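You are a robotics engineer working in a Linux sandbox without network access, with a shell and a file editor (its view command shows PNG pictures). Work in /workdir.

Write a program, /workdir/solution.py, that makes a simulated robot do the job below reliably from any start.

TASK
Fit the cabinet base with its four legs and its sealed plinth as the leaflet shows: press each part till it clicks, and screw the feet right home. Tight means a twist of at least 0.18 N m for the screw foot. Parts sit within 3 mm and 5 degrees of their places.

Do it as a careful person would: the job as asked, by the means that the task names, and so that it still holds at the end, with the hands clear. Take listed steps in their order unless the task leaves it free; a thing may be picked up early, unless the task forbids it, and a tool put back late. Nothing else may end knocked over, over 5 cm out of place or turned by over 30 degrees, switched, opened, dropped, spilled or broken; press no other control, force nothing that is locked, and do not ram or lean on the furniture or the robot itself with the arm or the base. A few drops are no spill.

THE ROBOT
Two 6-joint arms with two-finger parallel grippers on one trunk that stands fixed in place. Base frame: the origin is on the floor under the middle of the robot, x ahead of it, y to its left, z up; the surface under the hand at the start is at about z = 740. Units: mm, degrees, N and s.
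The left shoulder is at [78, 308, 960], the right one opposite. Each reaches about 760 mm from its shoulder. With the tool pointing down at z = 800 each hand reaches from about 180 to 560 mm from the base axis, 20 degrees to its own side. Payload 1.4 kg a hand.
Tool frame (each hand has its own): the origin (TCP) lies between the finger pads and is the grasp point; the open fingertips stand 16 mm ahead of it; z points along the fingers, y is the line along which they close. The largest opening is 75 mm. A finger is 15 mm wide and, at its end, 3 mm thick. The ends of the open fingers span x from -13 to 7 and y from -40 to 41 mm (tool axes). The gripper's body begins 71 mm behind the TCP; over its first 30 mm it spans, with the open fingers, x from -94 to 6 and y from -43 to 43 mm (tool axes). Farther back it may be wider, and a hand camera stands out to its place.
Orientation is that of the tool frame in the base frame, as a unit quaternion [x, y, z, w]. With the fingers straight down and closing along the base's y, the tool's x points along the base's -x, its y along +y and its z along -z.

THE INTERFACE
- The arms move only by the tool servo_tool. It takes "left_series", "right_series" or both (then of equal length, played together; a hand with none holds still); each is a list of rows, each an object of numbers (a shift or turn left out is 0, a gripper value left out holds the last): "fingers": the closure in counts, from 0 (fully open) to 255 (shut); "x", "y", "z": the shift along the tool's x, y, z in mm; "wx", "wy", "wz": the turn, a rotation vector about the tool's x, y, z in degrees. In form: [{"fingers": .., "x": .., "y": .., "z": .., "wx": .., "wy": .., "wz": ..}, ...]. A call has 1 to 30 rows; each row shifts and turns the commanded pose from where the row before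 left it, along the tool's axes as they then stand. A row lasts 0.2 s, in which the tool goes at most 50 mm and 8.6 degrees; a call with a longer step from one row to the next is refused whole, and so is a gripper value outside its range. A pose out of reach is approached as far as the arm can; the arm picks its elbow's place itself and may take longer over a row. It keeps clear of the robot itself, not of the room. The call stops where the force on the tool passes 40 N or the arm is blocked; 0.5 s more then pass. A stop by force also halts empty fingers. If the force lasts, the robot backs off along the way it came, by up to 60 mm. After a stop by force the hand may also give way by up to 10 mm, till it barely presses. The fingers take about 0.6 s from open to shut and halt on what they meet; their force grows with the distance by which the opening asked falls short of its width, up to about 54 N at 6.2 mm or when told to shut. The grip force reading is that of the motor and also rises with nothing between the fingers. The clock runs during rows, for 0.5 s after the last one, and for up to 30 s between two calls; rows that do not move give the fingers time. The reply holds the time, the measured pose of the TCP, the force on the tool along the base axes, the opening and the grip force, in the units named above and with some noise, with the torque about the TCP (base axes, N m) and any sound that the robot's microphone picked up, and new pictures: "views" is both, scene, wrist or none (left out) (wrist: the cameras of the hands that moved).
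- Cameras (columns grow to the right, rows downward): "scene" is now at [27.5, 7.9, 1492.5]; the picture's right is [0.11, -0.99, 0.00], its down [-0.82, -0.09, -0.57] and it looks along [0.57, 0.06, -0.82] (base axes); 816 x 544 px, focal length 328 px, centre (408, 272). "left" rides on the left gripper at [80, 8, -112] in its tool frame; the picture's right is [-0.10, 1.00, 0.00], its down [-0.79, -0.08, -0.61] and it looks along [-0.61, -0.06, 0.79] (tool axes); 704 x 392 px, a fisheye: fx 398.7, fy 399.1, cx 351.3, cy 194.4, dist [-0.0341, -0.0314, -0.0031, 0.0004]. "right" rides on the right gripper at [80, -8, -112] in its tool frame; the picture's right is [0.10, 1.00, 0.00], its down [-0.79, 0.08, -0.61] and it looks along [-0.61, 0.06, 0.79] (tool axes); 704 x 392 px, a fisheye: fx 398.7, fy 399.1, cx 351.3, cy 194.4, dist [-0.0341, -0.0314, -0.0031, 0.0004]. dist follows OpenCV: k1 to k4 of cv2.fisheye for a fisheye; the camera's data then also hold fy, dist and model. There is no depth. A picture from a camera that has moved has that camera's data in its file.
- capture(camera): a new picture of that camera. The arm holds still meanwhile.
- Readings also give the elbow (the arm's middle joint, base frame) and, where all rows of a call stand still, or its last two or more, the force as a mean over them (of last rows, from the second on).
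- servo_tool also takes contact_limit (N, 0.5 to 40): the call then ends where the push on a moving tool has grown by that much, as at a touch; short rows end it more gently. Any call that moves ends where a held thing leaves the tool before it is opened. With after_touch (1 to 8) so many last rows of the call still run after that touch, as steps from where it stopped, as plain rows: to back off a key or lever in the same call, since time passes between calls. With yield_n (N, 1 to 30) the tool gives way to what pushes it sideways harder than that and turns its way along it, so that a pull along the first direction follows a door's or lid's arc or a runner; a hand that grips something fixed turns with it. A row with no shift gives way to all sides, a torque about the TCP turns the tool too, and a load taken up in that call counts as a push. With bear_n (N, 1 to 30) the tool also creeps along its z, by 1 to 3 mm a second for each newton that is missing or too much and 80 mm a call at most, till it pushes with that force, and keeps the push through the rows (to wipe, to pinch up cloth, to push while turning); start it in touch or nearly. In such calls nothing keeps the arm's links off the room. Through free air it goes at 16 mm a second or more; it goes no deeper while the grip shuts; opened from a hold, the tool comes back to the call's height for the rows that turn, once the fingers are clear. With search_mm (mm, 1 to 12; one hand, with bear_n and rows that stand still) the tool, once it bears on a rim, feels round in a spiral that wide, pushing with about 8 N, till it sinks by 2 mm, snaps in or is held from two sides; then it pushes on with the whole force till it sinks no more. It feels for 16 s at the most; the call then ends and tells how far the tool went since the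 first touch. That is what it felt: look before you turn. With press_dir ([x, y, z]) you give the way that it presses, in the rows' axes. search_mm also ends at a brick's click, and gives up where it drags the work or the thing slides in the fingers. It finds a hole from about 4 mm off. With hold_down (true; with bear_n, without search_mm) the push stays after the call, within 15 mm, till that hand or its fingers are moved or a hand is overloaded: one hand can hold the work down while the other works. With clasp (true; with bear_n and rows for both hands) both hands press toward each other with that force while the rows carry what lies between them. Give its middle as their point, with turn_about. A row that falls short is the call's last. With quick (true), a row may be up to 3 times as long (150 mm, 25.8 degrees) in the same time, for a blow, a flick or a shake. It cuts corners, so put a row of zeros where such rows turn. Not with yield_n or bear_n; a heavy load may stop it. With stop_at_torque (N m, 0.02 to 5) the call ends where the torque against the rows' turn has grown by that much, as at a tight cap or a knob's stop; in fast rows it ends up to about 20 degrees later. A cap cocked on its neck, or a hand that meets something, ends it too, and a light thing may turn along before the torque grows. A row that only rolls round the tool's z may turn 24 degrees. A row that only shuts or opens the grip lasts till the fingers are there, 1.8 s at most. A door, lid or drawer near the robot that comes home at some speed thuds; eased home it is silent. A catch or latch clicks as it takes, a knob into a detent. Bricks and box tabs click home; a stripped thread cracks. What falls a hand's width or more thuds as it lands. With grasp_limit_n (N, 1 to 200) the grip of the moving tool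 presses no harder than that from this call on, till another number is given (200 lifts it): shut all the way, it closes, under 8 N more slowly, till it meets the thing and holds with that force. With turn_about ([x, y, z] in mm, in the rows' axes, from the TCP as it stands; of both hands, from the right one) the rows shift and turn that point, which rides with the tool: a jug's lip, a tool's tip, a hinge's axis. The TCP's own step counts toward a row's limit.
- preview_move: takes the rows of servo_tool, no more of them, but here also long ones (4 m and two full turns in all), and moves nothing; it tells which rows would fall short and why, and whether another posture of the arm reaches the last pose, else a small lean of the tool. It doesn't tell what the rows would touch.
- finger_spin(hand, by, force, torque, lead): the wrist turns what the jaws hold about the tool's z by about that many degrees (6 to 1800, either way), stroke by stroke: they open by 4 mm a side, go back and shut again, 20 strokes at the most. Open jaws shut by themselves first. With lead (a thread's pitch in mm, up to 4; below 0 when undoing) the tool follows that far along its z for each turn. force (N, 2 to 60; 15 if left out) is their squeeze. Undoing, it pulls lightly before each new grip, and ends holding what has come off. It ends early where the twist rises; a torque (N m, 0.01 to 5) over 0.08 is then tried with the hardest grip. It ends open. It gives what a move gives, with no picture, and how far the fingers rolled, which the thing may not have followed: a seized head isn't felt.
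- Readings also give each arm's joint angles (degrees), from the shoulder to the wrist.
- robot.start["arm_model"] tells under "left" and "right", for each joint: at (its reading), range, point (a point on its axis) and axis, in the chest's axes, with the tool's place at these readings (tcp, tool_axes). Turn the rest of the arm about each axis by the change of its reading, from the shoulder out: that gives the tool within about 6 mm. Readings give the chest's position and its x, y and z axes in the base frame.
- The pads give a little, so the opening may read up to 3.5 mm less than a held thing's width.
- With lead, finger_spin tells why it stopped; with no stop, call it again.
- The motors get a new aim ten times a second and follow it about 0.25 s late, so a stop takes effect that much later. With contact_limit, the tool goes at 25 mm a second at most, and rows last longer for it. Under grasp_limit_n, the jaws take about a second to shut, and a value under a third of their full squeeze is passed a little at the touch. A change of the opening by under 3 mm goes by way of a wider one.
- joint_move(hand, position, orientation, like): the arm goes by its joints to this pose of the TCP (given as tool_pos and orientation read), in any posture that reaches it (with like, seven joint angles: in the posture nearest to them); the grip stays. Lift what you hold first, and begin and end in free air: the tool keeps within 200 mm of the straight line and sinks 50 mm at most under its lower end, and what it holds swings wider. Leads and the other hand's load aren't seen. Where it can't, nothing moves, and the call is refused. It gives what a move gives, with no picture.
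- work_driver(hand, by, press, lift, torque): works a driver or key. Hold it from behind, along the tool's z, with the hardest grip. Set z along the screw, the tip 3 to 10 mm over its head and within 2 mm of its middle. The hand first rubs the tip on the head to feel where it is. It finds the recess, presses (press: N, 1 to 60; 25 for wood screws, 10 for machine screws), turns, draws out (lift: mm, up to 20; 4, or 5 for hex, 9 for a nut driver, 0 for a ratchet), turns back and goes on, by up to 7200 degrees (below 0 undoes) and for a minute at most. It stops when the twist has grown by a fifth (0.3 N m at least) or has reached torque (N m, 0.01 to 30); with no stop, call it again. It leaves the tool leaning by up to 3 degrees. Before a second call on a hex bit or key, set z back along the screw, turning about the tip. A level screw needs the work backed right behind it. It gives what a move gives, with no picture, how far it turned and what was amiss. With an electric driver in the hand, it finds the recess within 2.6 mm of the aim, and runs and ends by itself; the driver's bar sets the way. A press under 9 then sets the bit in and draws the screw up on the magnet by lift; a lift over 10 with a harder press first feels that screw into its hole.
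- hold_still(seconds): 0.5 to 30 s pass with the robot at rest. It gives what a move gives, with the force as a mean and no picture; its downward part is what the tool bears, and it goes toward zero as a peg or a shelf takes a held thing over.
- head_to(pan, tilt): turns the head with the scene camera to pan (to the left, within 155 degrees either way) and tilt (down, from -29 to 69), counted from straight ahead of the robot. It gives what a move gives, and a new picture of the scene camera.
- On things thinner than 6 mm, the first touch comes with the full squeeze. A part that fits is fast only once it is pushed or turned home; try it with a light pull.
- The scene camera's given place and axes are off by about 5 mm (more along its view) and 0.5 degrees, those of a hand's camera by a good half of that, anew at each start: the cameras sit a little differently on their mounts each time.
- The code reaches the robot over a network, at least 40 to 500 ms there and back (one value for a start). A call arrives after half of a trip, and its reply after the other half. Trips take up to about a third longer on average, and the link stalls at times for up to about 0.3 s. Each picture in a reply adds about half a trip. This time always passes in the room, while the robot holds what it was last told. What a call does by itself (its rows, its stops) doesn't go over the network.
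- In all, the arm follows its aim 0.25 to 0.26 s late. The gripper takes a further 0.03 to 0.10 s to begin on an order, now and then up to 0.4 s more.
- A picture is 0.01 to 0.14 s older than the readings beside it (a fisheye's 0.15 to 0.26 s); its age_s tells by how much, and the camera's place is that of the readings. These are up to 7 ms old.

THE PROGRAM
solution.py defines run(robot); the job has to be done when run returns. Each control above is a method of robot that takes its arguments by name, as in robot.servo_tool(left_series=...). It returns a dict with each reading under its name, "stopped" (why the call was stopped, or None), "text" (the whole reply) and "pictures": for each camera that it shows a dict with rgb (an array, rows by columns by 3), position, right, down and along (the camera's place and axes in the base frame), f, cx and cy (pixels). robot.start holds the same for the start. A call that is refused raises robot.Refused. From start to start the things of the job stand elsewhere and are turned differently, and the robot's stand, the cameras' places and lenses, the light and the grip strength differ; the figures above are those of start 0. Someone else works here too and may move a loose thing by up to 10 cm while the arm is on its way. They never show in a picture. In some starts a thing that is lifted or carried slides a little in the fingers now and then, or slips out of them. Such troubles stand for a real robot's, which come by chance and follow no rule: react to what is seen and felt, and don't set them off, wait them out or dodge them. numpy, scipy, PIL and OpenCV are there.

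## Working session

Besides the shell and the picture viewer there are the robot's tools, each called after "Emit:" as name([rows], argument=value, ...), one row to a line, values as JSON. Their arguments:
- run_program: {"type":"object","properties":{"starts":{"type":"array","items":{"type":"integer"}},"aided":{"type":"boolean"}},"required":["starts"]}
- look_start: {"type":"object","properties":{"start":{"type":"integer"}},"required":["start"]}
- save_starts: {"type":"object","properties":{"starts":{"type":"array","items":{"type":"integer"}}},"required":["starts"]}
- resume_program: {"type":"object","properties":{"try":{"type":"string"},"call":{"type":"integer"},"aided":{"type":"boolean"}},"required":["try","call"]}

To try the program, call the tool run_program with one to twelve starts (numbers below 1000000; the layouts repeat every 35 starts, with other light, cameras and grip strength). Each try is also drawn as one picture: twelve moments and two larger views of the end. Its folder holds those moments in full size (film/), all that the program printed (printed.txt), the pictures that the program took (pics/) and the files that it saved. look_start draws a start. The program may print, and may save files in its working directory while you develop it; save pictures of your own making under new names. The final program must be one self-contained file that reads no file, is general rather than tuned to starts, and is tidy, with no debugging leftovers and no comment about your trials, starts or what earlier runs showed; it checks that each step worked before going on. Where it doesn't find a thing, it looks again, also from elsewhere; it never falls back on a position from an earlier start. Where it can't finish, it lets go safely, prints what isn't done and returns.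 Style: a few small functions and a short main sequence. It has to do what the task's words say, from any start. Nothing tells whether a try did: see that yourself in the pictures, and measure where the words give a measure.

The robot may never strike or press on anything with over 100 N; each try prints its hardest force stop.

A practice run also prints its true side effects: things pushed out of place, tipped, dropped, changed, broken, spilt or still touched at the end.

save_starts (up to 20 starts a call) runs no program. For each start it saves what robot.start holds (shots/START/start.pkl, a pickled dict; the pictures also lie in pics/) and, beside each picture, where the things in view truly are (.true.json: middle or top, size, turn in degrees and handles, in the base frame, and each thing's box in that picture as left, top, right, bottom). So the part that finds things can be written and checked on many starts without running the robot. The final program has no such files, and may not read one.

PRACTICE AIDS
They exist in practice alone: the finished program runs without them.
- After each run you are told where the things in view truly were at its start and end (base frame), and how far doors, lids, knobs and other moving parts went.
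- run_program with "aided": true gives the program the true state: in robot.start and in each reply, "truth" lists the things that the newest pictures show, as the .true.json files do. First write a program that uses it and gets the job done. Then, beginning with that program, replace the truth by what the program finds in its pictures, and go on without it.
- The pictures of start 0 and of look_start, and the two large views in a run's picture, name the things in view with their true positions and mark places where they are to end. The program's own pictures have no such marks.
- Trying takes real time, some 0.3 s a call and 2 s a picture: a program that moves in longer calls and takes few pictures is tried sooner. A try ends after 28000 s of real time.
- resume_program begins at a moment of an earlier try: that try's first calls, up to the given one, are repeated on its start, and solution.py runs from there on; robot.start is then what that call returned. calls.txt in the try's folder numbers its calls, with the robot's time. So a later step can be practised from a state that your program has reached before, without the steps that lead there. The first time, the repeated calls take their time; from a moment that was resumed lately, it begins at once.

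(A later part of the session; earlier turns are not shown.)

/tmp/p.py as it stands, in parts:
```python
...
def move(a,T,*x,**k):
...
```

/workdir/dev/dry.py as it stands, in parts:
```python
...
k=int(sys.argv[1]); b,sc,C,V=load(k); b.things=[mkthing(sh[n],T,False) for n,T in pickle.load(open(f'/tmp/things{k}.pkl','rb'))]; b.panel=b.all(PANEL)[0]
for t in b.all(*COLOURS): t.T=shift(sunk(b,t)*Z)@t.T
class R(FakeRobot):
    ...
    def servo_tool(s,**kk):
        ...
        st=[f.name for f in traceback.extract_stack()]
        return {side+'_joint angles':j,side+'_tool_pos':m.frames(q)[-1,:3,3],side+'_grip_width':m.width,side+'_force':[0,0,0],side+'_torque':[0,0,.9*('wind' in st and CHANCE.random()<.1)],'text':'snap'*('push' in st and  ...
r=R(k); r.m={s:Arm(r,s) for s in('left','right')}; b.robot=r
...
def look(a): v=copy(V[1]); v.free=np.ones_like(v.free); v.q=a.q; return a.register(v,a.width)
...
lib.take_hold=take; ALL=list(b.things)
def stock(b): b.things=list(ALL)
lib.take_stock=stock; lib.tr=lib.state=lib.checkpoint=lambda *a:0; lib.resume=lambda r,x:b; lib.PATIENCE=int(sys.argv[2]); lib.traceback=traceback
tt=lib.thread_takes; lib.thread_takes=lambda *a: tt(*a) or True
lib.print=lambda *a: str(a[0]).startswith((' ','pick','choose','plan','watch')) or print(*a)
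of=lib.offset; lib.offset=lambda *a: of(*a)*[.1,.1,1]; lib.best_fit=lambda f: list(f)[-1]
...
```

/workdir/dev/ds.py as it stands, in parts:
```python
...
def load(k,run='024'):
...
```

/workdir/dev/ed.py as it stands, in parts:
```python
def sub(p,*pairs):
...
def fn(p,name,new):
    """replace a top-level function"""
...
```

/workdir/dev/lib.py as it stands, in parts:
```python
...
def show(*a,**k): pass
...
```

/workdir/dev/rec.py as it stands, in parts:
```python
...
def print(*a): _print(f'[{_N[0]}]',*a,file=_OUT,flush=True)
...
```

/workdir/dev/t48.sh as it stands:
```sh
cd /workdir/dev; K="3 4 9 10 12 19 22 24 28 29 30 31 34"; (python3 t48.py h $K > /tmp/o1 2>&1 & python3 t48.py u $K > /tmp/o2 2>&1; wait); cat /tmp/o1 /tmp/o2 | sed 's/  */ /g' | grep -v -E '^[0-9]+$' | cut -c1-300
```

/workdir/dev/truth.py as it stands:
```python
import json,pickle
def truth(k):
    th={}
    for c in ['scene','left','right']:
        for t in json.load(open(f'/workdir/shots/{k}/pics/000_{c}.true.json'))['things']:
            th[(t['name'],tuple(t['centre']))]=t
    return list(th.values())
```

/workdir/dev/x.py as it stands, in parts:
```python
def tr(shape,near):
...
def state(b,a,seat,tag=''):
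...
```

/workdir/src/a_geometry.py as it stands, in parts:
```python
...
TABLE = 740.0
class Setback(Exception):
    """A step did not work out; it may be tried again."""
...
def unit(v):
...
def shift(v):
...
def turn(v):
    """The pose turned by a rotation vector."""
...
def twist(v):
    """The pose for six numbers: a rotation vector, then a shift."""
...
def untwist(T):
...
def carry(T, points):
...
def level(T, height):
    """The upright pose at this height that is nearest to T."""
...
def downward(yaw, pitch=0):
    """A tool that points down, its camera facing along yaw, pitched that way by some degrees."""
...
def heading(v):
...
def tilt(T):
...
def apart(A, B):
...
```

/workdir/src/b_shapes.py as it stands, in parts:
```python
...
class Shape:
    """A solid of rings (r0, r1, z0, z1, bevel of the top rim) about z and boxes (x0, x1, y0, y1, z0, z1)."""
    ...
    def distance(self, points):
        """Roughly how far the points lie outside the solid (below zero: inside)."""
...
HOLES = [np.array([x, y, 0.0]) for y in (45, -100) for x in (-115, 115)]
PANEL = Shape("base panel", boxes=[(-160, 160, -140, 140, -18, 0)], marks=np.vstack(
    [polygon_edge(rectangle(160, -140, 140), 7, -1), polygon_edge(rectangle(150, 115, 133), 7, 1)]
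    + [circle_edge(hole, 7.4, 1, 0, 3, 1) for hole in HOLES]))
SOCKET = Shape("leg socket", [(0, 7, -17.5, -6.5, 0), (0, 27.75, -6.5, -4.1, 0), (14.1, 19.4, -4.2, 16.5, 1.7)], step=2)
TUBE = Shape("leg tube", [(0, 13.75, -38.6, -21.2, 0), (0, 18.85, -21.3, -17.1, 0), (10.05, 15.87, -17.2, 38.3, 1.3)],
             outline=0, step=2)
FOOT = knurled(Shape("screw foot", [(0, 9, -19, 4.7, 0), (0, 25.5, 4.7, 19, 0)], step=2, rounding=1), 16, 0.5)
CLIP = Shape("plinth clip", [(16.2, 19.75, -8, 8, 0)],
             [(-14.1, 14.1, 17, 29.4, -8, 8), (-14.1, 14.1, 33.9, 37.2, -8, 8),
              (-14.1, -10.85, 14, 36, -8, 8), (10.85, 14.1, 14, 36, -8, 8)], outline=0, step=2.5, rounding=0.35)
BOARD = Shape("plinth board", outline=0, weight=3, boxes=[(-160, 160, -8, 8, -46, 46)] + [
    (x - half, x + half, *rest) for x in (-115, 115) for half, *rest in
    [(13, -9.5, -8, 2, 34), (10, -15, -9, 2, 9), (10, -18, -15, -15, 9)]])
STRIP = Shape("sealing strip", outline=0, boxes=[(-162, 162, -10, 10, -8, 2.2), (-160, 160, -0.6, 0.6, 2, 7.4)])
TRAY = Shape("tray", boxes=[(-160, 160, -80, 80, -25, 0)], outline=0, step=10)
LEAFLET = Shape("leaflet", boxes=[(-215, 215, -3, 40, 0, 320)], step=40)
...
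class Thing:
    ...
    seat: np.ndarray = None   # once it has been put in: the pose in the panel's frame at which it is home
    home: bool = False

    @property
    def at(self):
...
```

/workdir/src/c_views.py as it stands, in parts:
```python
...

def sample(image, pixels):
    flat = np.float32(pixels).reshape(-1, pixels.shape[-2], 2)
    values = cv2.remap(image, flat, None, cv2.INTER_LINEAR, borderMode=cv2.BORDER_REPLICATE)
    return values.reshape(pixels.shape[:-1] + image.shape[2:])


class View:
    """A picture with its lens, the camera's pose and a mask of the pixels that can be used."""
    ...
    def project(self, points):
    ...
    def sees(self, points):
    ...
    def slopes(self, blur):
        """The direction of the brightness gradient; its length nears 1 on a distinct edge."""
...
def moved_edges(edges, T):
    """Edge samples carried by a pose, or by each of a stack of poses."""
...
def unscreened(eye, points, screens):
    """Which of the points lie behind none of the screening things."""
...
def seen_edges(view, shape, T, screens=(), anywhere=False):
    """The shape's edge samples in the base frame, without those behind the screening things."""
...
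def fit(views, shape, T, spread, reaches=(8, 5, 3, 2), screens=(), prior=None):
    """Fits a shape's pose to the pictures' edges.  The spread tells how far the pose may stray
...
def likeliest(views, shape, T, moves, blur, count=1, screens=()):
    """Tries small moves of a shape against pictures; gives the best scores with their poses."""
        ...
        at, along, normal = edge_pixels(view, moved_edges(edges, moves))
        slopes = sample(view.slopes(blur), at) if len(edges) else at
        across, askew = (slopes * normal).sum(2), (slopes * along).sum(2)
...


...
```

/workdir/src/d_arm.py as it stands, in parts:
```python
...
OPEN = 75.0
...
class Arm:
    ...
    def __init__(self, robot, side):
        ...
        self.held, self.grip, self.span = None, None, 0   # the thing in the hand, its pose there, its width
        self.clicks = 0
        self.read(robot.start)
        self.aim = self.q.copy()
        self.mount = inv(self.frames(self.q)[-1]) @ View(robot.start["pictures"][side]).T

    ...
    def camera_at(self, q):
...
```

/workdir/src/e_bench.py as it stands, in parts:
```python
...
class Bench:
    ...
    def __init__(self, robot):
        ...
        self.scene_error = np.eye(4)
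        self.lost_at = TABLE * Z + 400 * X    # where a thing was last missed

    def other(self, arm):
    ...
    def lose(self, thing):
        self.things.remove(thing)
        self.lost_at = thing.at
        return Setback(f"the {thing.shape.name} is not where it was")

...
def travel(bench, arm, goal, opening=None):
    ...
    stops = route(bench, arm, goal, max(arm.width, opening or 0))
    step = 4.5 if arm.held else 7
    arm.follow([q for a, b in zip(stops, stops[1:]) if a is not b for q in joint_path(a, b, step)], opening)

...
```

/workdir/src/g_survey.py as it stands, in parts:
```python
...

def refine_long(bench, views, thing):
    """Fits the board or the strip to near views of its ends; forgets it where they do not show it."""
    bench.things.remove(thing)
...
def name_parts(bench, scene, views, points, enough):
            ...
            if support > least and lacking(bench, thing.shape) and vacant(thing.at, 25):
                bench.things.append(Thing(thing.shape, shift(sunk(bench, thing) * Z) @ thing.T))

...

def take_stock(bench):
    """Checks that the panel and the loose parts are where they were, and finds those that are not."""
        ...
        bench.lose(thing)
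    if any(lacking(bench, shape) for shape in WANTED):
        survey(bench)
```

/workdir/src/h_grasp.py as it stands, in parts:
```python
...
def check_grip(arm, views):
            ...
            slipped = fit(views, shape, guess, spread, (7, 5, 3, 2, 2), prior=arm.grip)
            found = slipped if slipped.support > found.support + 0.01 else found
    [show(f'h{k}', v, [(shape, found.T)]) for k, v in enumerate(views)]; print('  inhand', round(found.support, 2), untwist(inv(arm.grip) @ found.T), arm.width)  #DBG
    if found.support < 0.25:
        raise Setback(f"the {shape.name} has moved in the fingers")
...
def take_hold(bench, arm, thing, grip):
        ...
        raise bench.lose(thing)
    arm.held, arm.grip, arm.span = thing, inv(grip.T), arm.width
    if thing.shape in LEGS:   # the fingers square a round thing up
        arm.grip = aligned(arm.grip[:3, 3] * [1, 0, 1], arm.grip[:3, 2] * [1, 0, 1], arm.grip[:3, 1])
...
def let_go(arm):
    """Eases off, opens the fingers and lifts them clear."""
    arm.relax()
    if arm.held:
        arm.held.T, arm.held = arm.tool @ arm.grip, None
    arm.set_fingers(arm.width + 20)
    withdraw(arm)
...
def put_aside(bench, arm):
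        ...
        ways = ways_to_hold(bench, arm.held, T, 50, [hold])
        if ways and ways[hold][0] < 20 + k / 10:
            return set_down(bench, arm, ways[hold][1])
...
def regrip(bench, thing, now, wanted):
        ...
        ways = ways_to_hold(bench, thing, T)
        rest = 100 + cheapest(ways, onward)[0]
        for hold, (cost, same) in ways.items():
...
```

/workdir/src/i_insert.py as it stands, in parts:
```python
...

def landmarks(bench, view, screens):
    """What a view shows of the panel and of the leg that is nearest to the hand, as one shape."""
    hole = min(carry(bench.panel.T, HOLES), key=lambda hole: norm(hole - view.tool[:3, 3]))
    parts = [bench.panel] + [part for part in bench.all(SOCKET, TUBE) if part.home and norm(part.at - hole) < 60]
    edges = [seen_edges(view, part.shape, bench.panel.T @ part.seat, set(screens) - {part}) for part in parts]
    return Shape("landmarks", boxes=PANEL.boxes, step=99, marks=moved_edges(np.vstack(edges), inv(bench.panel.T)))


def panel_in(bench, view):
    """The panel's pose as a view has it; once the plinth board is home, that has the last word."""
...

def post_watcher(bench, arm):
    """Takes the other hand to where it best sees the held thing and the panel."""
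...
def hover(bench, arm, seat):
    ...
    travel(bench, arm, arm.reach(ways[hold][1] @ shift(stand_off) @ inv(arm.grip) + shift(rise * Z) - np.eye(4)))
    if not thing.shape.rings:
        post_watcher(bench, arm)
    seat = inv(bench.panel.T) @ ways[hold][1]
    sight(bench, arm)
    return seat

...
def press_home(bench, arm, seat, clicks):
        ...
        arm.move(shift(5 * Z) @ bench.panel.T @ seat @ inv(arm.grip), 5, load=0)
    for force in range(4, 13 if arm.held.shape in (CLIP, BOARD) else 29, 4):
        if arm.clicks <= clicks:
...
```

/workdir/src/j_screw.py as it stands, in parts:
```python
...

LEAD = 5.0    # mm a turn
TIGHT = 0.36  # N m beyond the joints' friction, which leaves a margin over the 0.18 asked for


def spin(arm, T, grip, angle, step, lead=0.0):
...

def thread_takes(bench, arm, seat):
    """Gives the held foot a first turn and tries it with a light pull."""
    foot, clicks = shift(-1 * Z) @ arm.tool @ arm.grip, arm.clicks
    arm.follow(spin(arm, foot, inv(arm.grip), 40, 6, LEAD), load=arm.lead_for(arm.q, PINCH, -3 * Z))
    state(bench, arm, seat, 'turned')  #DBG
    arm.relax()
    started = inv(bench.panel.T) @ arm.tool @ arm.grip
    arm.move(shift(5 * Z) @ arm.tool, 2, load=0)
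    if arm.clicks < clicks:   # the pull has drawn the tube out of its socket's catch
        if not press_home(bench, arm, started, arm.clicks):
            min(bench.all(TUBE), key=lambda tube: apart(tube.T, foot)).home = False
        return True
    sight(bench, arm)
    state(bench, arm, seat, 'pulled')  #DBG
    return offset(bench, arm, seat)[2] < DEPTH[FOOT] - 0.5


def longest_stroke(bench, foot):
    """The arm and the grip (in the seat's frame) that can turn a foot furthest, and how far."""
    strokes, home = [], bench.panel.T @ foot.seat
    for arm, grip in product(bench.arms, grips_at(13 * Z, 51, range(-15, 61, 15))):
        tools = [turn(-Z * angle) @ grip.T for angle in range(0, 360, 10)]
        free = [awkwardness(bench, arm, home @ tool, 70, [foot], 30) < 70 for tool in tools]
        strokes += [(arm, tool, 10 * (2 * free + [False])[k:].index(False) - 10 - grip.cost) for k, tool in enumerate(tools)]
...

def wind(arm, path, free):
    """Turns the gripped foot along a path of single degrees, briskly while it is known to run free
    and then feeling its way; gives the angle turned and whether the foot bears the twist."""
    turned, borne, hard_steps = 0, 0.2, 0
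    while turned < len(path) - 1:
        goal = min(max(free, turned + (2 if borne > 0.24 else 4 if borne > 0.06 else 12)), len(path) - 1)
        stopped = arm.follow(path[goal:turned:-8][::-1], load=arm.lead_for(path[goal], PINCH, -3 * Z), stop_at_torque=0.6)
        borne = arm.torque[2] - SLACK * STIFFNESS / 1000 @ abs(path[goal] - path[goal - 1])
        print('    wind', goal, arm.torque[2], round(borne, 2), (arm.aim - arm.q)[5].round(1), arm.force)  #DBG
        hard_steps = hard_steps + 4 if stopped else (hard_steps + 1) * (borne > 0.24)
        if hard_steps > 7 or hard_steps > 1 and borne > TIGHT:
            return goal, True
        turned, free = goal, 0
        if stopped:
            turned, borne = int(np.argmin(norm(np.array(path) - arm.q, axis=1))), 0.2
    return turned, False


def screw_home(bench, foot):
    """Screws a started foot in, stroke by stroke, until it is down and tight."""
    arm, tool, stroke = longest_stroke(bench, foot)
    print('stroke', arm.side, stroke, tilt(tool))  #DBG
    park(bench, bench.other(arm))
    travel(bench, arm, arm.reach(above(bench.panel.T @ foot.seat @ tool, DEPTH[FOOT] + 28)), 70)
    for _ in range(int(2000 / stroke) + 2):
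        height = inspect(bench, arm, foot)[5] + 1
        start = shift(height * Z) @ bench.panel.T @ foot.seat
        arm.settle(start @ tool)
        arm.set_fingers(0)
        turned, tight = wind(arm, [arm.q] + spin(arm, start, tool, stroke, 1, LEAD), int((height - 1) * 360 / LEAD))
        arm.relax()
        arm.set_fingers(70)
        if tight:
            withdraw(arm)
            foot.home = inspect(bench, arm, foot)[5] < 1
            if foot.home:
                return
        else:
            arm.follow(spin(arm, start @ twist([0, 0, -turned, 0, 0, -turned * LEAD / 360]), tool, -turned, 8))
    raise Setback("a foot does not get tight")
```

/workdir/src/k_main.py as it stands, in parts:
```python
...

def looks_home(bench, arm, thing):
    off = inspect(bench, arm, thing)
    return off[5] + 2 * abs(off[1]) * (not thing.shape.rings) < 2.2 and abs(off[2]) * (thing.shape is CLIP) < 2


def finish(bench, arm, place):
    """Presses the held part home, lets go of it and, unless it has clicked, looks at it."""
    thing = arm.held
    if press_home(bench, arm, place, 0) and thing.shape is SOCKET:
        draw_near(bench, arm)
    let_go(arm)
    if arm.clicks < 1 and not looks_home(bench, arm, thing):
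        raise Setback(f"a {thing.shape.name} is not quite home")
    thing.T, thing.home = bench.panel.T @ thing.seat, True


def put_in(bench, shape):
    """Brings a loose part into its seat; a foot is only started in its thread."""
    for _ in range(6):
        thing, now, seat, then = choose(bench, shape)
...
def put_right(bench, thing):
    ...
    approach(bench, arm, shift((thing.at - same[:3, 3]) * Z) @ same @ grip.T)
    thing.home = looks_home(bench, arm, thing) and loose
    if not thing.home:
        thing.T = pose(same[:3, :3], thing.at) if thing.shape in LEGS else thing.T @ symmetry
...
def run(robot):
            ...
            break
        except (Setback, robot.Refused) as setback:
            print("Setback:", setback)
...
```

View /tmp/m.png

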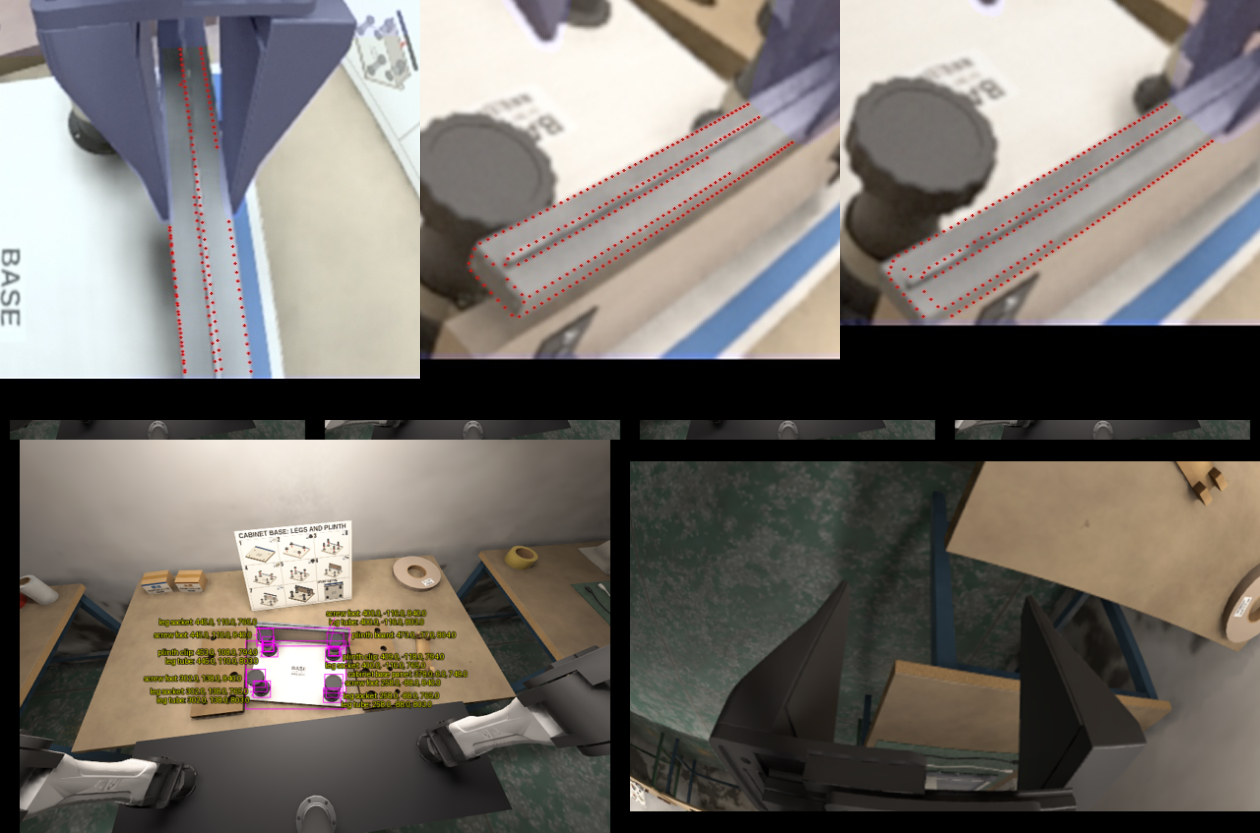

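```bash
cd /workdir/dev; cat ed.py; cat > /tmp/e1.py <<'E'
import sys; sys.path.insert(0,'/workdir/dev')
from ed import *
sub('b',('''    home: bool = False
''','''    home: bool = False
    turned: int = 0           # how far a foot has been screwed in
'''))
fn('c','sample','''def sample(image, pixels):
    if not pixels.size:
        return np.zeros(pixels.shape[:-1] + image.shape[2:])
    flat = np.float32(pixels).reshape(-1, pixels.shape[-2], 2)
    values = cv2.remap(image, flat, None, cv2.INTER_LINEAR, borderMode=cv2.BORDER_REPLICATE)
    return values.reshape(pixels.shape[:-1] + image.shape[2:])
''')
sub('c',("slopes = sample(view.slopes(blur), at) if len(edges) else at","slopes = sample(view.slopes(blur), at)"))
sub('d',('''        self.clicks = 0
''','''        self.clicks = 0
        self.watching = False   # whether it stands ready to look at the other hand's work
'''))
sub('e',("self.lost_at = TABLE * Z + 400 * X    # where a thing was last missed","self.lost_at = TABLE * Z + 400 * X    # where a thing was last missed\n        self.searched = False                 # whether it has been looked for since"),
 ("self.lost_at = thing.at\n","self.lost_at, self.searched = thing.at, False\n"),
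 ("    step = 4.5 if arm.held else 7\n","    step, arm.watching = 4.5 if arm.held else 7, False\n"))
fn('g','refine_long','''def hooks_shown(views, T, screens):
    """How much darker than the board's face the views are where a pose has the plates of its hooks."""
    plates, score = np.array(list(product((-121, -109, 109, 121), (-10,), (14, 21, 28)))), 0
    for view in views:
        seen, eye = slide(view, BOARD, T, 5, 1.5, screens)[1], view.T[:3, 3]
        hooks, face = carry(seen, plates), carry(seen, plates * [0.7, 1, 1])
        dark, pale = (sample(view.rgb, view.project(points)).sum(1) + 1 for points in (hooks, face))
        clear = view.sees(hooks) & view.sees(face) & unscreened(eye, hooks, screens) & unscreened(eye, face, screens)
        score += clear * np.maximum(unit(hooks - eye) @ T[:3, 1], 0) @ np.clip(0.75 - dark / pale, -0.25, 0.25)
    return score


def refine_long(bench, scene, views, thing):
    """Fits the board or the strip to near views of its ends; forgets it where they do not show it."""
    bench.things.remove(thing)
    views = list({view: 0 for end in ends_of(thing) for view in views_of(views, end, bench.things, 2)})
    moves = [twist([0, 0, *move]) for move in product((-2, -1, 0, 1, 2), range(-44, 45, 4), range(-12, 13, 3), (0,))]
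    moves = thing.T @ moves @ inv(thing.T)
    if len(views) < 2:
        return
    if thing.shape is STRIP:
        tint(bench, views, grey_map, bench.things)
        poses = guesses(views, STRIP, [thing.T], moves, bench.things, 5)
    else:
        poses = [[T for _, T in likeliest(views, BOARD, thing.T @ way, moves, 3, 3)] for way in SPINS[::12]]
        print('hooks', [round(hooks_shown([scene, *views], some[0], bench.things), 2) for some in poses])  #DBG
        poses = max(poses, key=lambda some: hooks_shown([scene, *views], some[0], bench.things))
    support, found = borne_out(views, thing.shape, poses, bench.things)
    print('long', thing.shape.name, round(support, 2), found and untwist(found.T)); refine_long.views = views  #DBG
    if support > 0.3:
        bench.things.append(resting(bench, found))
''')
fn('g','sunk','''def resting(bench, thing):
    """Lifts a thing that seems to lie in the table or, with what is too wide for the holes, in a tray."""
    points = thing.shape.points
    wide = carry(thing.T, points[norm(points[:, :2], axis=1) > 17])
    depths = [-TRAY.distance(carry(inv(tray.T), wide)).min() - tilt(thing.T) / 2.5
              for tray in bench.all(TRAY) if tilt(thing.T) < 10]
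    return Thing(thing.shape, shift(max(0, TABLE - carry(thing.T, points)[:, 2].min() - 0.5, *depths) * Z) @ thing.T)
''')
sub('g',("bench.things.append(Thing(thing.shape, shift(sunk(bench, thing) * Z) @ thing.T))","bench.things.append(resting(bench, thing))"),
 ("refine_long(bench, views, thing)\n","refine_long(bench, scene, views, thing)\n"),
 ("def take_stock(bench):","def take_stock(bench, shape):"),
 ('''    if any(lacking(bench, shape) for shape in WANTED):
        survey(bench)
''','''    if not bench.searched or all(thing.home for thing in bench.all(shape)):
        survey(bench)
        bench.searched = True
'''))
sub('h',("slipped.support > found.support + 0.01 else found","slipped.support > found.support + 0.01 * (1 + apart(slipped.T, found.T)) else found"),
 ('''    arm.held, arm.grip, arm.span = thing, inv(grip.T), arm.width
''','''    miss = carry(inv(arm.tool) @ thing.T, grip.T[:3, 3])
    arm.held, arm.grip, arm.span = thing, shift(miss * [1, 0, 1]) @ inv(grip.T), arm.width
'''),
 ("ways[hold][0] < 20 + k / 10","ways[hold][0] + tilt(T) < 30 + k / 5"),
 ("rest = 100 + cheapest","rest = 100 + tilt(T) / 2 + cheapest"))
fn('h','fetch','''def drag_nearer(bench, thing):
    """Lays the shut fingers on top of a thing that is too far away to grip, and draws it nearer."""
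    arm = min(bench.arms, key=lambda arm: norm(arm.base - thing.at))
    outward = unit((thing.at - arm.base) * [1, 1, 0])
    points = carry(thing.T, thing.shape.points)
    top = points[points[:, 2] > points[:, 2].max() - 3].mean(0)
    for short, pitch, roll in product((0, 8, 16), range(40, 73, 4), (-90, 90, -70, 70)):
        start = shift(top - short * outward) @ downward(heading(outward), pitch) @ turn(Z * roll) @ shift(-14 * Z)
        end = shift(-70 * outward) @ start
        path = arm.line(start, end, 4, 2)
        if path and arm.joints_for(start, 2) is not None and bench.clearance([arm.balls(q, 0) for q in path], [thing]).min() > 4:
            print('drag', short, pitch, roll)  #DBG
            park(bench, bench.other(arm))
            travel(bench, arm, arm.reach(shift(30 * Z) @ start), 0)
            arm.move(start, 4, load=0)
            arm.follow(path, load=arm.lead_for(path[0], 14 * Z, -2 * Z))
            arm.move(shift(50 * Z) @ end)
            return


def fetch(bench, thing):
    """Takes a thing that no proper grip suits with a skewed or shallow one, and puts it somewhere handier."""
    skews = np.array([0, 10, 15 * (thing.shape in LEGS), 14, 0, 16])
    for scale in np.linspace(0.5, 1.3, 10):
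        grips = [Grip(grip.T @ twist(scale * CHANCE.uniform(-skews, skews)), grip.width, 0)
                 for grip in CHANCE.choice(GRIPS[thing.shape], 1500)]
        grips = [grip for grip in grips
                 if thing.shape.distance(carry(grip.T, 12 * Z + np.outer((-1, 1), Y) * (grip.width / 2 - 0.7))).max() < 0]
        ways = ways_to_hold(bench, thing, thing.T, 50, product(bench.arms, grips))
        if ways:
            (arm, grip), (_, thing.T) = min(ways.items(), key=lambda way: way[1][0])
            print('fetch', scale, len(ways), arm.side, untwist(grip.T), 180 - tilt(thing.T @ grip.T))  #DBG
            pick_up(bench, arm, thing, grip)
            return put_aside(bench, arm)
    drag_nearer(bench, thing)
    raise bench.lose(thing)
''')
fn('i','landmarks','''def landmarks(bench, view, screens):
    """What a view shows of the panel and of the fixed parts nearest to its middle, as one shape."""
    hole = max(carry(bench.panel.T, HOLES), key=lambda hole: unit(hole + 80 * Z - view.T[:3, 3]) @ view.T[:3, 2])
    parts = [part for part in bench.all(SOCKET, TUBE) if norm(part.at - hole) < 60] + bench.all(BOARD)
    edges = [seen_edges(view, part.shape, bench.panel.T @ part.seat, set(screens) - {part})
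             for part in [bench.panel] + [part for part in parts if part.home]]
    return Shape("landmarks", boxes=PANEL.boxes, step=99, marks=moved_edges(np.vstack(edges), inv(bench.panel.T)))
'''.replace("hole = max(carry(bench.panel.T, HOLES), key=lambda hole: unit(hole + 80 * Z - view.T[:3, 3]) @ view.T[:3, 2])","hole = min(carry(bench.panel.T, HOLES), key=lambda hole: norm(hole - arm.tool[:3, 3]))").replace("(bench, view, screens)","(bench, arm, view, screens)").replace("nearest to its middle","nearest to a hand"))
fn('i','panel_in','''def panel_in(bench, arm, view):
    """The panel's pose as a view of an arm's work has it; a view that shows little of it may leave it as it is."""
    if arm.held:
        arm.held.T = arm.tool @ arm.grip
    screens = [thing for thing in bench.around(bench.panel) if thing.shape not in (TRAY, LEAFLET)]
    found = fit([view], landmarks(bench, arm, view, screens), bench.panel.T, (0.3, 0.3, 0.5, 3, 3, 1),
                (12, 8, 5, 3, 2), prior=level(bench.panel.T, TABLE + 18))
    show('t', view, [(landmarks(bench, arm, view, screens), found.T)]); print('  panel', round(found.support, 2), found.count, untwist(inv(bench.panel.T) @ found.T))  #DBG
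    if found.support > 0.42:
        return found.T
    if found.count > 70:
        raise Setback("the panel is not where it was")
    return bench.panel.T


def look_at_work(bench, arm):
    """The views of a working hand and of one that watches it, brought into register on the panel."""
    views = [arm.look()]
    bench.move_panel(panel_in(bench, arm, views[0]))
    if bench.other(arm).watching:
        views.append(arm.hide_in(bench.other(arm).look()))
        views[1].T = bench.panel.T @ inv(panel_in(bench, arm, views[1])) @ views[1].T
    return views
''')
fn('i','sight','')
fn('i','post_watcher','''def post_watcher(bench, arm, thing):
    """Takes the other hand, if it can, to where it sees a thing and the panel from beside the working hand."""
    watcher, screens, across = bench.other(arm), bench.around(thing), arm.tool[:3, 1]
    blank = watcher.look()

    def merit(q):
        view = copy(blank)
        view.T, view.free = watcher.camera_at(q), blank.free.copy()
        shown = len(seen_edges(arm.hide_in(view), thing.shape, thing.T, screens))
        panel = min(len(seen_edges(view, PANEL, bench.panel.T, [thing])), 140)
        return shown ** 2 * panel * (0.1 + abs(unit(thing.at - view.T[:3, 3]) @ across))

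    for q in sorted(vantages(bench, watcher, thing.at - 20 * Z, (270, 350), 40), key=merit)[:-6:-1]:
        with suppress(Setback):
            print('watch', q, merit(q), unit(thing.at - watcher.camera_at(q)[:3, 3]) @ arm.tool[:3, :3] * 10)  #DBG
            travel(bench, watcher, q, OPEN)
            watcher.watching = True
            return
''')
sub('i',('''    if not thing.shape.rings:
        post_watcher(bench, arm)
    seat = inv(bench.panel.T) @ ways[hold][1]
    sight(bench, arm)
''','''    seat, thing.T = inv(bench.panel.T) @ ways[hold][1], arm.tool @ arm.grip
    if not thing.shape.rings and not bench.other(arm).watching:
        post_watcher(bench, arm, thing)
    check_grip(arm, look_at_work(bench, arm))
'''),
('''                sight(bench, arm)
''','''                check_grip(arm, look_at_work(bench, arm))
'''),
('''        arm.relax()
    raise Setback(f"the {shape.name} does not go in")''','''        arm.relax()
        if k == 0 and not bench.other(arm).watching:
            post_watcher(bench, arm, arm.held)
    raise Setback(f"the {shape.name} does not go in")'''),
("range(4, 13 if arm.held.shape in (CLIP, BOARD) else 29, 4)","range(4, 13 if arm.held.shape in (CLIP, BOARD) and bench.panel.at[1] < -20 else 29, 4)"))
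fn('i','inspect','''def looks_home(bench, arm, thing):
    """Sees where a thing is in its seat, and whether that is right home."""
    views, shape, screens = look_at_work(bench, arm), thing.shape, bench.around(thing)
    home, fits = bench.panel.T @ thing.seat, []
    heights = [shift(up * Z) for up in np.arange(-1, DEPTH[shape] + 2)]
    spread = (0.3, 0.3, 5, 0.5, 0.5, 4) if shape.rings else (1, 1, 0.5, 1, 1, 3)
    for angle in range(-180, 180, 6) if shape is CLIP else [0]:
        for _, T in likeliest(views, shape, home @ turn(Z * angle), heights, 2, 1, screens):
            fits.append((fit(views, shape, T, spread, (5, 3, 2), screens), 1 if angle else 1.06))
    found = max(fits, key=lambda item: (item[0].support - 0.3) * item[0].count * item[1])[0]
    [show(f'f{k}', v, [(shape, found.T)]) for k, v in enumerate(views)]; print('  inspect', shape.name, round(found.support, 2), found.count, untwist(inv(home) @ found.T), tr(shape, home[:3, 3]))  #DBG
    if found.support < 0.33:
        if len(views) > 1:
            raise bench.lose(thing)
        thing.T = home
        return False
    thing.T, (_, slope, yaw, _, _, height) = found.T, untwist(inv(home) @ found.T)
    return height + 2 * abs(slope) * (not shape.rings) < 2.2 and abs(yaw) * (shape is CLIP) < 2
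''')
fn('k','looks_home','')
sub('k',('''    thing.home = looks_home(bench, arm, thing) and loose
''','''    post_watcher(bench, arm, thing)
    thing.home = looks_home(bench, arm, thing) and loose
'''),("take_stock(bench)","take_stock(bench, shape)"),
 ("except (Setback, robot.Refused) as setback","except (Setback, robot.Refused, ValueError) as setback"))
sub('j',('''LEAD = 5.0    # mm a turn
TIGHT = 0.36  # N m beyond the joints' friction, which leaves a margin over the 0.18 asked for
''','''LEAD = 5.0      # mm a turn
THREAD = 1400   # how far a started foot turns until it is home
TIGHT = 0.42    # N m as read, which leaves the 0.18 asked for a wide margin for the joints' friction
'''))
fn('j','thread_takes','''def thread_takes(bench, arm, seat):
    """Gives the held foot a first turn and tries it with a light pull."""
    foot, clicks = shift(-1 * Z) @ arm.tool @ arm.grip, arm.clicks
    arm.follow(spin(arm, foot, inv(arm.grip), 40, 6, LEAD), load=arm.lead_for(arm.q, PINCH, -3 * Z))
    state(bench, arm, seat, 'turned')  #DBG
    start, started = arm.tool, inv(bench.panel.T) @ arm.tool @ arm.grip
    arm.relax()
    for lift in range(3, 12, 2):
        arm.move(shift(lift * Z) @ start, 2, load=0)
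        state(bench, arm, seat, 'pulled')  #DBG
        if arm.clicks < clicks:   # the pull has drawn the tube out of its socket's catch
            if not press_home(bench, arm, started, arm.clicks):
                min(bench.all(TUBE), key=lambda tube: apart(tube.T, foot)).home = False
            return True
        if arm.tool[2, 3] > start[2, 3] + 2.2:
            return False
        if arm.force[2] < -4.5:
            break
    return True
''')
sub('j',("awkwardness(bench, arm, home @ tool, 70, [foot], 30) < 70","awkwardness(bench, arm, home @ tool, 70, [foot], 40) < 70"))
fn('j','wind','''def wind(arm, path, free):
    """Turns the gripped foot along a path of single degrees, briskly while it is known to run free
    and then feeling its way; gives the angle turned and whether the foot bears the twist."""
    turned, step, stiff = 0, max(free, 2), 0
    while turned < len(path) - 1:
        goal = min(turned + step, len(path) - 1)
        if arm.follow(path[goal:turned:-8][::-1], load=arm.lead_for(path[goal], PINCH, -3 * Z), stop_at_torque=0.6):
            turned, step, stiff = int(np.argmin(norm(np.array(path) - arm.q, axis=1))), 2, stiff + 11
        else:
            turned, stiff = goal, stiff + min(step, 6) * (arm.torque[2] > 0.25)
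            step = int(np.clip(35 * (TIGHT - arm.torque[2]), 1, min(step + 2, 12)))
        print('    wind', turned, arm.torque[2], stiff, (arm.aim - arm.q)[5].round(1), arm.force)  #DBG
        if stiff > 32 or stiff and arm.torque[2] > TIGHT:
            return turned, True
    return turned, False
''')
fn('j','screw_home','''def screw_home(bench, foot):
    """Screws a started foot in, stroke by stroke, until it is down and tight; one that turns
    on and on has missed its thread and is started anew."""
    arm, tool, stroke = longest_stroke(bench, foot)
    print('stroke', arm.side, stroke, tilt(tool))  #DBG
    park(bench, bench.other(arm))
    travel(bench, arm, arm.reach(above(bench.panel.T @ foot.seat @ tool, 40)), 70)
    while not foot.home:
        look_at_work(bench, arm)
        foot.T = shift(max(THREAD - foot.turned, 0) * LEAD / 360 * Z) @ bench.panel.T @ foot.seat
        arm.settle(foot.T @ tool)
        arm.set_fingers(0)
        print('  foot', foot.turned, arm.width, tr(FOOT, foot.at))  #DBG
        if abs(arm.width - 50) > 5:
            raise bench.lose(foot)
        if foot.turned > THREAD + 500:
            arm.held, arm.grip, arm.span, foot.turned = foot, inv(tool), arm.width, 0
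            withdraw(arm, 35)
            enter(bench, arm, hover(bench, arm, foot.seat))
            return let_go(arm)
        turned, tight = wind(arm, [arm.q] + spin(arm, foot.T, tool, stroke, 1, LEAD), THREAD - 60 - foot.turned)
        foot.turned += turned
        arm.relax()
        arm.set_fingers(70)
        if tight and foot.turned < THREAD - 150:
            raise Setback("a foot is stiff before it is home")
        if not tight:
            arm.follow(spin(arm, foot.T @ twist([0, 0, -turned, 0, 0, -turned * LEAD / 360]), tool, -turned, 8))
        foot.home = tight
    withdraw(arm)
''')
E
python3 /tmp/e1.py; sed -i 's/t.T=shift(sunk(b,t)\*Z)@t.T/t.T=resting(b,t).T/; s/def stock(b)/def stock(b,s)/' dry.py; grep -n "sight(\|inspect(\|sunk(" ../src/*.py; python3 - <<'E'
import glob,re,numpy as np,collections
D=collections.defaultdict(list); C=[]
for f in sorted(glob.glob('/workdir/runs/026_start*/log.txt')):
    for l in open(f):
        w=l.split()
        if len(w)>1 and w[1]=='pick': nm=w[3]; D['pick '+nm].append(float(re.search(r'\] \d+ ([\d.]+) \[',l).group(1)))
        if len(w)>1 and w[1]=='inhand': D[nm].append(float(w[2]))
        if len(w)>3 and w[1]=='inspect' and w[3]=='clip':
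            v=re.search(r'\[([^\]]*)\] \(',l[8:]).group(1).split(); t=re.findall(r'\], ([-\d.]+)',l)
            if len(t)>1: C.append(f'{v[2]}/{(float(t[0])-float(t[1])+180)%360-180:.0f}')
for k,v in D.items(): print(k,len(v),sorted(v)[:14],np.median(v))
print(*C)
E
```

```text
def sub(p,*pairs):
    p='/workdir/src/'+[f for f in __import__('os').listdir('/workdir/src') if f.startswith(p)][0] if len(p)==1 else p
    s=open(p).read()
    for a,b in pairs:
        assert a in s,(p,a)
        s=s.replace(a,b)
    open(p,'w').write(s)
def fn(p,name,new):
    """replace a top-level function"""
    import re
    p='/workdir/src/'+[f for f in __import__('os').listdir('/workdir/src') if f.startswith(p)][0]
    s=open(p).read(); a=s.index(f'\ndef {name}(')+1; m=re.search(r'\n\n\n',s[a:]); b=a+m.start()+1 if m else len(s)
    open(p,'w').write(s[:a]+new+s[b:] if new else s[:a]+s[b+2:])
pick socket 58 [0.13, 0.51, 0.53, 0.54, 0.54, 0.55, 0.56, 0.56, 0.58, 0.58, 0.58, 0.59, 0.59, 0.59] 0.65
socket 192 [0.48, 0.48, 0.48, 0.49, 0.49, 0.49, 0.49, 0.49, 0.49, 0.5, 0.5, 0.5, 0.5, 0.5] 0.65
pick tube 49 [0.58, 0.61, 0.61, 0.61, 0.65, 0.66, 0.66, 0.68, 0.69, 0.69, 0.71, 0.71, 0.72, 0.72] 0.76
tube 176 [0.49, 0.57, 0.58, 0.58, 0.59, 0.59, 0.6, 0.6, 0.6, 0.6, 0.61, 0.61, 0.61, 0.61] 0.67
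pick clip 27 [0.15, 0.15, 0.7, 0.71, 0.71, 0.71, 0.73, 0.73, 0.74, 0.75, 0.75, 0.77, 0.78, 0.79] 0.79
clip 115 [0.5, 0.51, 0.52, 0.55, 0.55, 0.56, 0.56, 0.57, 0.57, 0.58, 0.58, 0.58, 0.59, 0.59] 0.69
pick foot 39 [0.17, 0.19, 0.33, 0.52, 0.53, 0.57, 0.59, 0.64, 0.69, 0.73, 0.74, 0.74, 0.75, 0.75] 0.79
foot 248 [0.31, 0.34, 0.35, 0.36, 0.36, 0.36, 0.37, 0.42, 0.44, 0.44, 0.44, 0.45, 0.51, 0.51] 0.62
pick board 5 [0.66, 0.67, 0.69, 0.74, 0.81] 0.69
board 20 [0.44, 0.44, 0.45, 0.45, 0.45, 0.46, 0.46, 0.46, 0.47, 0.47, 0.47, 0.48, 0.54, 0.57] 0.47
pick strip 4 [0.15, 0.43, 0.48, 0.72] 0.45499999999999996
strip 2 [0.63, 0.65] 0.64
0.8/1 -0.9/0 -0.4/1 -0.7/0 -0.1/1 0.4/0 -1./-1 0.6/0 -18.4/-1 -1.3/-1 1.3/1 0.5/0 -0.6/0 -0.4/1 -0.5/0 -0.2/-1 0.5/-1 1.5/1 0.1/0 2.2/4 1.9/4 0.8/1 0.4/1 -0.8/-1 -1./1 1.9/1
```

```bash
cd /workdir/dev; python3 - <<'E'
from ed import *
sub('h',("if found.support < 0.25:","if found.support < (0.38 if len(views) == 1 else 0.25):"))
sub('i',("(270, 350), 40), key=merit)","(270, 350), 55), key=merit)"))
E
cat > t56.py <<'E'
from ds import *
for k in map(int,sys.argv[1:]):
    b,v,C,V=load(k); TT=[t for t in truth(k) if 'board' in t['name']]; out=[]
    b.things=[t for t in b.things if t.shape not in (BOARD,STRIP)]
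    lib.print=lambda *a: out.extend(a)
    t=Thing(BOARD,find_long(b,v,BOARD)); b.things.append(t); refine_long(b,v,V,t); B=b.things.pop()
    print(k,*out,TT[0]['yaw'],[round(hooks_shown([v],B.T@w,b.things),2) for w in SPINS[::12]])
E
(python3 t56.py 3 4 10 12 19 22 > /tmp/a.txt 2>&1 & python3 t56.py 24 28 29 30 31 34 > /tmp/b.txt 2>&1; wait); cat /tmp/a.txt /tmp/b.txt | sed 's/np.float64//g; s/  */ /g' | cut -c1-200
```

```text
3 hooks [(-0.26), (3.24)] long plinth board 0.72 [ 0.45 -0.23 -178.46 382.36 -461.44 792.66] -178.0 [(1.49), (0.0)]
4 hooks [(0.0), (-2.48)] long plinth board 0.71 [ -0.39 -0.02 10.87 401.63 -641.99 784.94] 11.0 [(0.0), (-1.83)]
10 hooks [(-0.91), (1.96)] long plinth board 0.76 [ -0.04 -0.04 -179.73 355.04 -461.82 791.13] -180.0 [(1.53), (0.0)]
12 hooks [(0.0), (3.06)] long plinth board 0.72 [ -0.75 0.68 163.05 371.39 -446.76 792.34] 163.0 [(0.83), (0.0)]
19 hooks [(-1.51), (0.99)] long plinth board 0.81 [ 0.11 0.18 159.8 450.74 -463.03 791.67] 160.0 [(0.76), (0.0)]
22 hooks [(0.0), (1.71)] long plinth board 0.72 [ -0.21 0.33 168.89 423.63 -506.59 790.08] 168.0 [(1.24), (0.0)]
24 hooks [(-0.76), (2.99)] long plinth board 0.7 [ 0.06 0.49 170.9 314.98 -480.06 790.21] 171.0 [(1.37), (0.0)]
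28 hooks [(-0.62), (1.16)] long plinth board 0.84 [ 0.23 0.38 175.45 461.34 -411.2 791.81] 175.0 [(1.16), (0.0)]
29 hooks [(1.23), (-1.69)] long plinth board 0.77 [ -0.17 0.1 -12.76 505.61 -514.03 783.97] -13.0 [(0.0), (-1.14)]
30 hooks [(-0.04), (3.78)] long plinth board 0.69 [ 0.09 -0.57 -179.84 439.64 -663.89 790.16] 180.0 [(1.83), (0.0)]
31 hooks [(0.0), (-3.81)] long plinth board 0.7 [ -0.46 0.1 -3.84 429.53 -487.79 785. ] -4.0 [(0.0), (-1.41)]
34 hooks [(-1.21), (2.71)] long plinth board 0.76 [ -0.19 0.61 178.26 359.66 -554.29 790.38] 178.0 [(1.66), (0.0)]
```

```bash
cd /workdir/dev; sed -i "s/CHANCE.random()<.1)/CHANCE.random()<.3 and any(t.turned>1250 and not t.home for t in b.things))/" dry.py; sed -i "s/'plan','watch'/'plan'/" dry.py; (timeout 550 python3 dry.py 4 8 > /tmp/d4.txt 2>&1 & timeout 550 python3 dry.py 29 4 > /tmp/d29.txt 2>&1; wait); tail -n 25 /tmp/d4.txt /tmp/d29.txt | sed 's/  */ /g'| cut -c1-200
```

```text
==> /tmp/d4.txt <==
Setback: the left arm was x
7 ['run', 'work', 'fit_next', 'put_in', 'enter', 'move', 'follow']
drawn 27.066297491483965 30 [ -0. -0. -95.28 419.07 -107.89 758. ] [0 0 0] [0. 0. 0.]
stroke right 230.0 180.0
stroke right 242.5 165.00000000000003
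stroke right 127.5 135.0
stroke left 230.0 180.0
watch [-53.68 29.88 -17.06 48.24 22.34 2.51] 25003374.13555937 [-1.97 7.51 6.3 ]
regrip 8 248 left 0 20 [358.96 186.2 773. ] 0
Setback: the right arm was x
10 ['run', 'work', 'fit_next', 'put_in', 'regrip', 'pick_up', 'approach', 'park', 'travel', 'follow']
regrip 8 244 left 0 20 [395.67 149.7 773. ] 0
watch [-41.83 18.91 -7.97 42.97 -3.36 -40.95] 26512814.822490174 [ 4.87 -7.83 3.86]
Setback: the right arm was x
7 ['run', 'work', 'fit_next', 'put_in', 'enter', 'move', 'follow']
watch [-41.81 18.9 -7.86 42.88 -3.38 -40.92] 25962881.474647675 [ 4.86 -7.84 3.85]
The legs and the plinth are fitted.
574 calls 1389.6000000000001 s

==> /tmp/d29.txt <==
Setback: the right arm was x
7 ['run', 'work', 'fit_next', 'put_in', 'enter', 'move', 'follow']
regrip 52 511 left 140 56 [429.62 27.79 782.3 ] 113
Setback: the left arm was x
8 ['run', 'work', 'fit_next', 'put_in', 'regrip', 'set_down', 'travel', 'follow']
regrip 46 472 right 100 56 [ 290. -640. 764.3] 113
regrip 16 261 right 70 38 [ 320. -550. 758.77] 27
drag 0 52 -90
Setback: the screw foot is not where it was
6 ['run', 'work', 'fit_next', 'put_in', 'regrip', 'fetch']
drag 0 52 -90
Setback: the screw foot is not where it was
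6 ['run', 'work', 'fit_next', 'put_in', 'regrip', 'fetch']
Not done: screw foot, plinth board, sealing strip
244 calls 594.0 s
```

```bash
cd /workdir; ls; wc -l src/*.py; cat dev/m0.py; cat dev/mk.sh
```

```text
__pycache__
dev
pics
runs
shots
solution.py
src
start0
   92 src/a_geometry.py
  145 src/b_shapes.py
  202 src/c_views.py
  235 src/d_arm.py
  159 src/e_bench.py
  119 src/f_calibrate.py
  356 src/g_survey.py
  256 src/h_grasp.py
  154 src/i_insert.py
  101 src/j_screw.py
  177 src/k_main.py
 1996 total
TMAX=2600; PATIENCE=6
#!/bin/bash
# mk.sh main.py [state.pkl]
cd /workdir; cat src/*.py dev/rec.py dev/x.py > solution.py
if [ -n "$2" ]; then python3 -c "
import pickle,base64
S=pickle.load(open('$2','rb')); S['arm_model']=pickle.load(open('shots/0/start.pkl','rb'))['arm_model']
print('import base64; STATE=pickle.loads(base64.b64decode(%r))'%base64.b64encode(pickle.dumps(S)))" >> solution.py; fi
cat $1 >> solution.py; python3 -m py_compile solution.py
```

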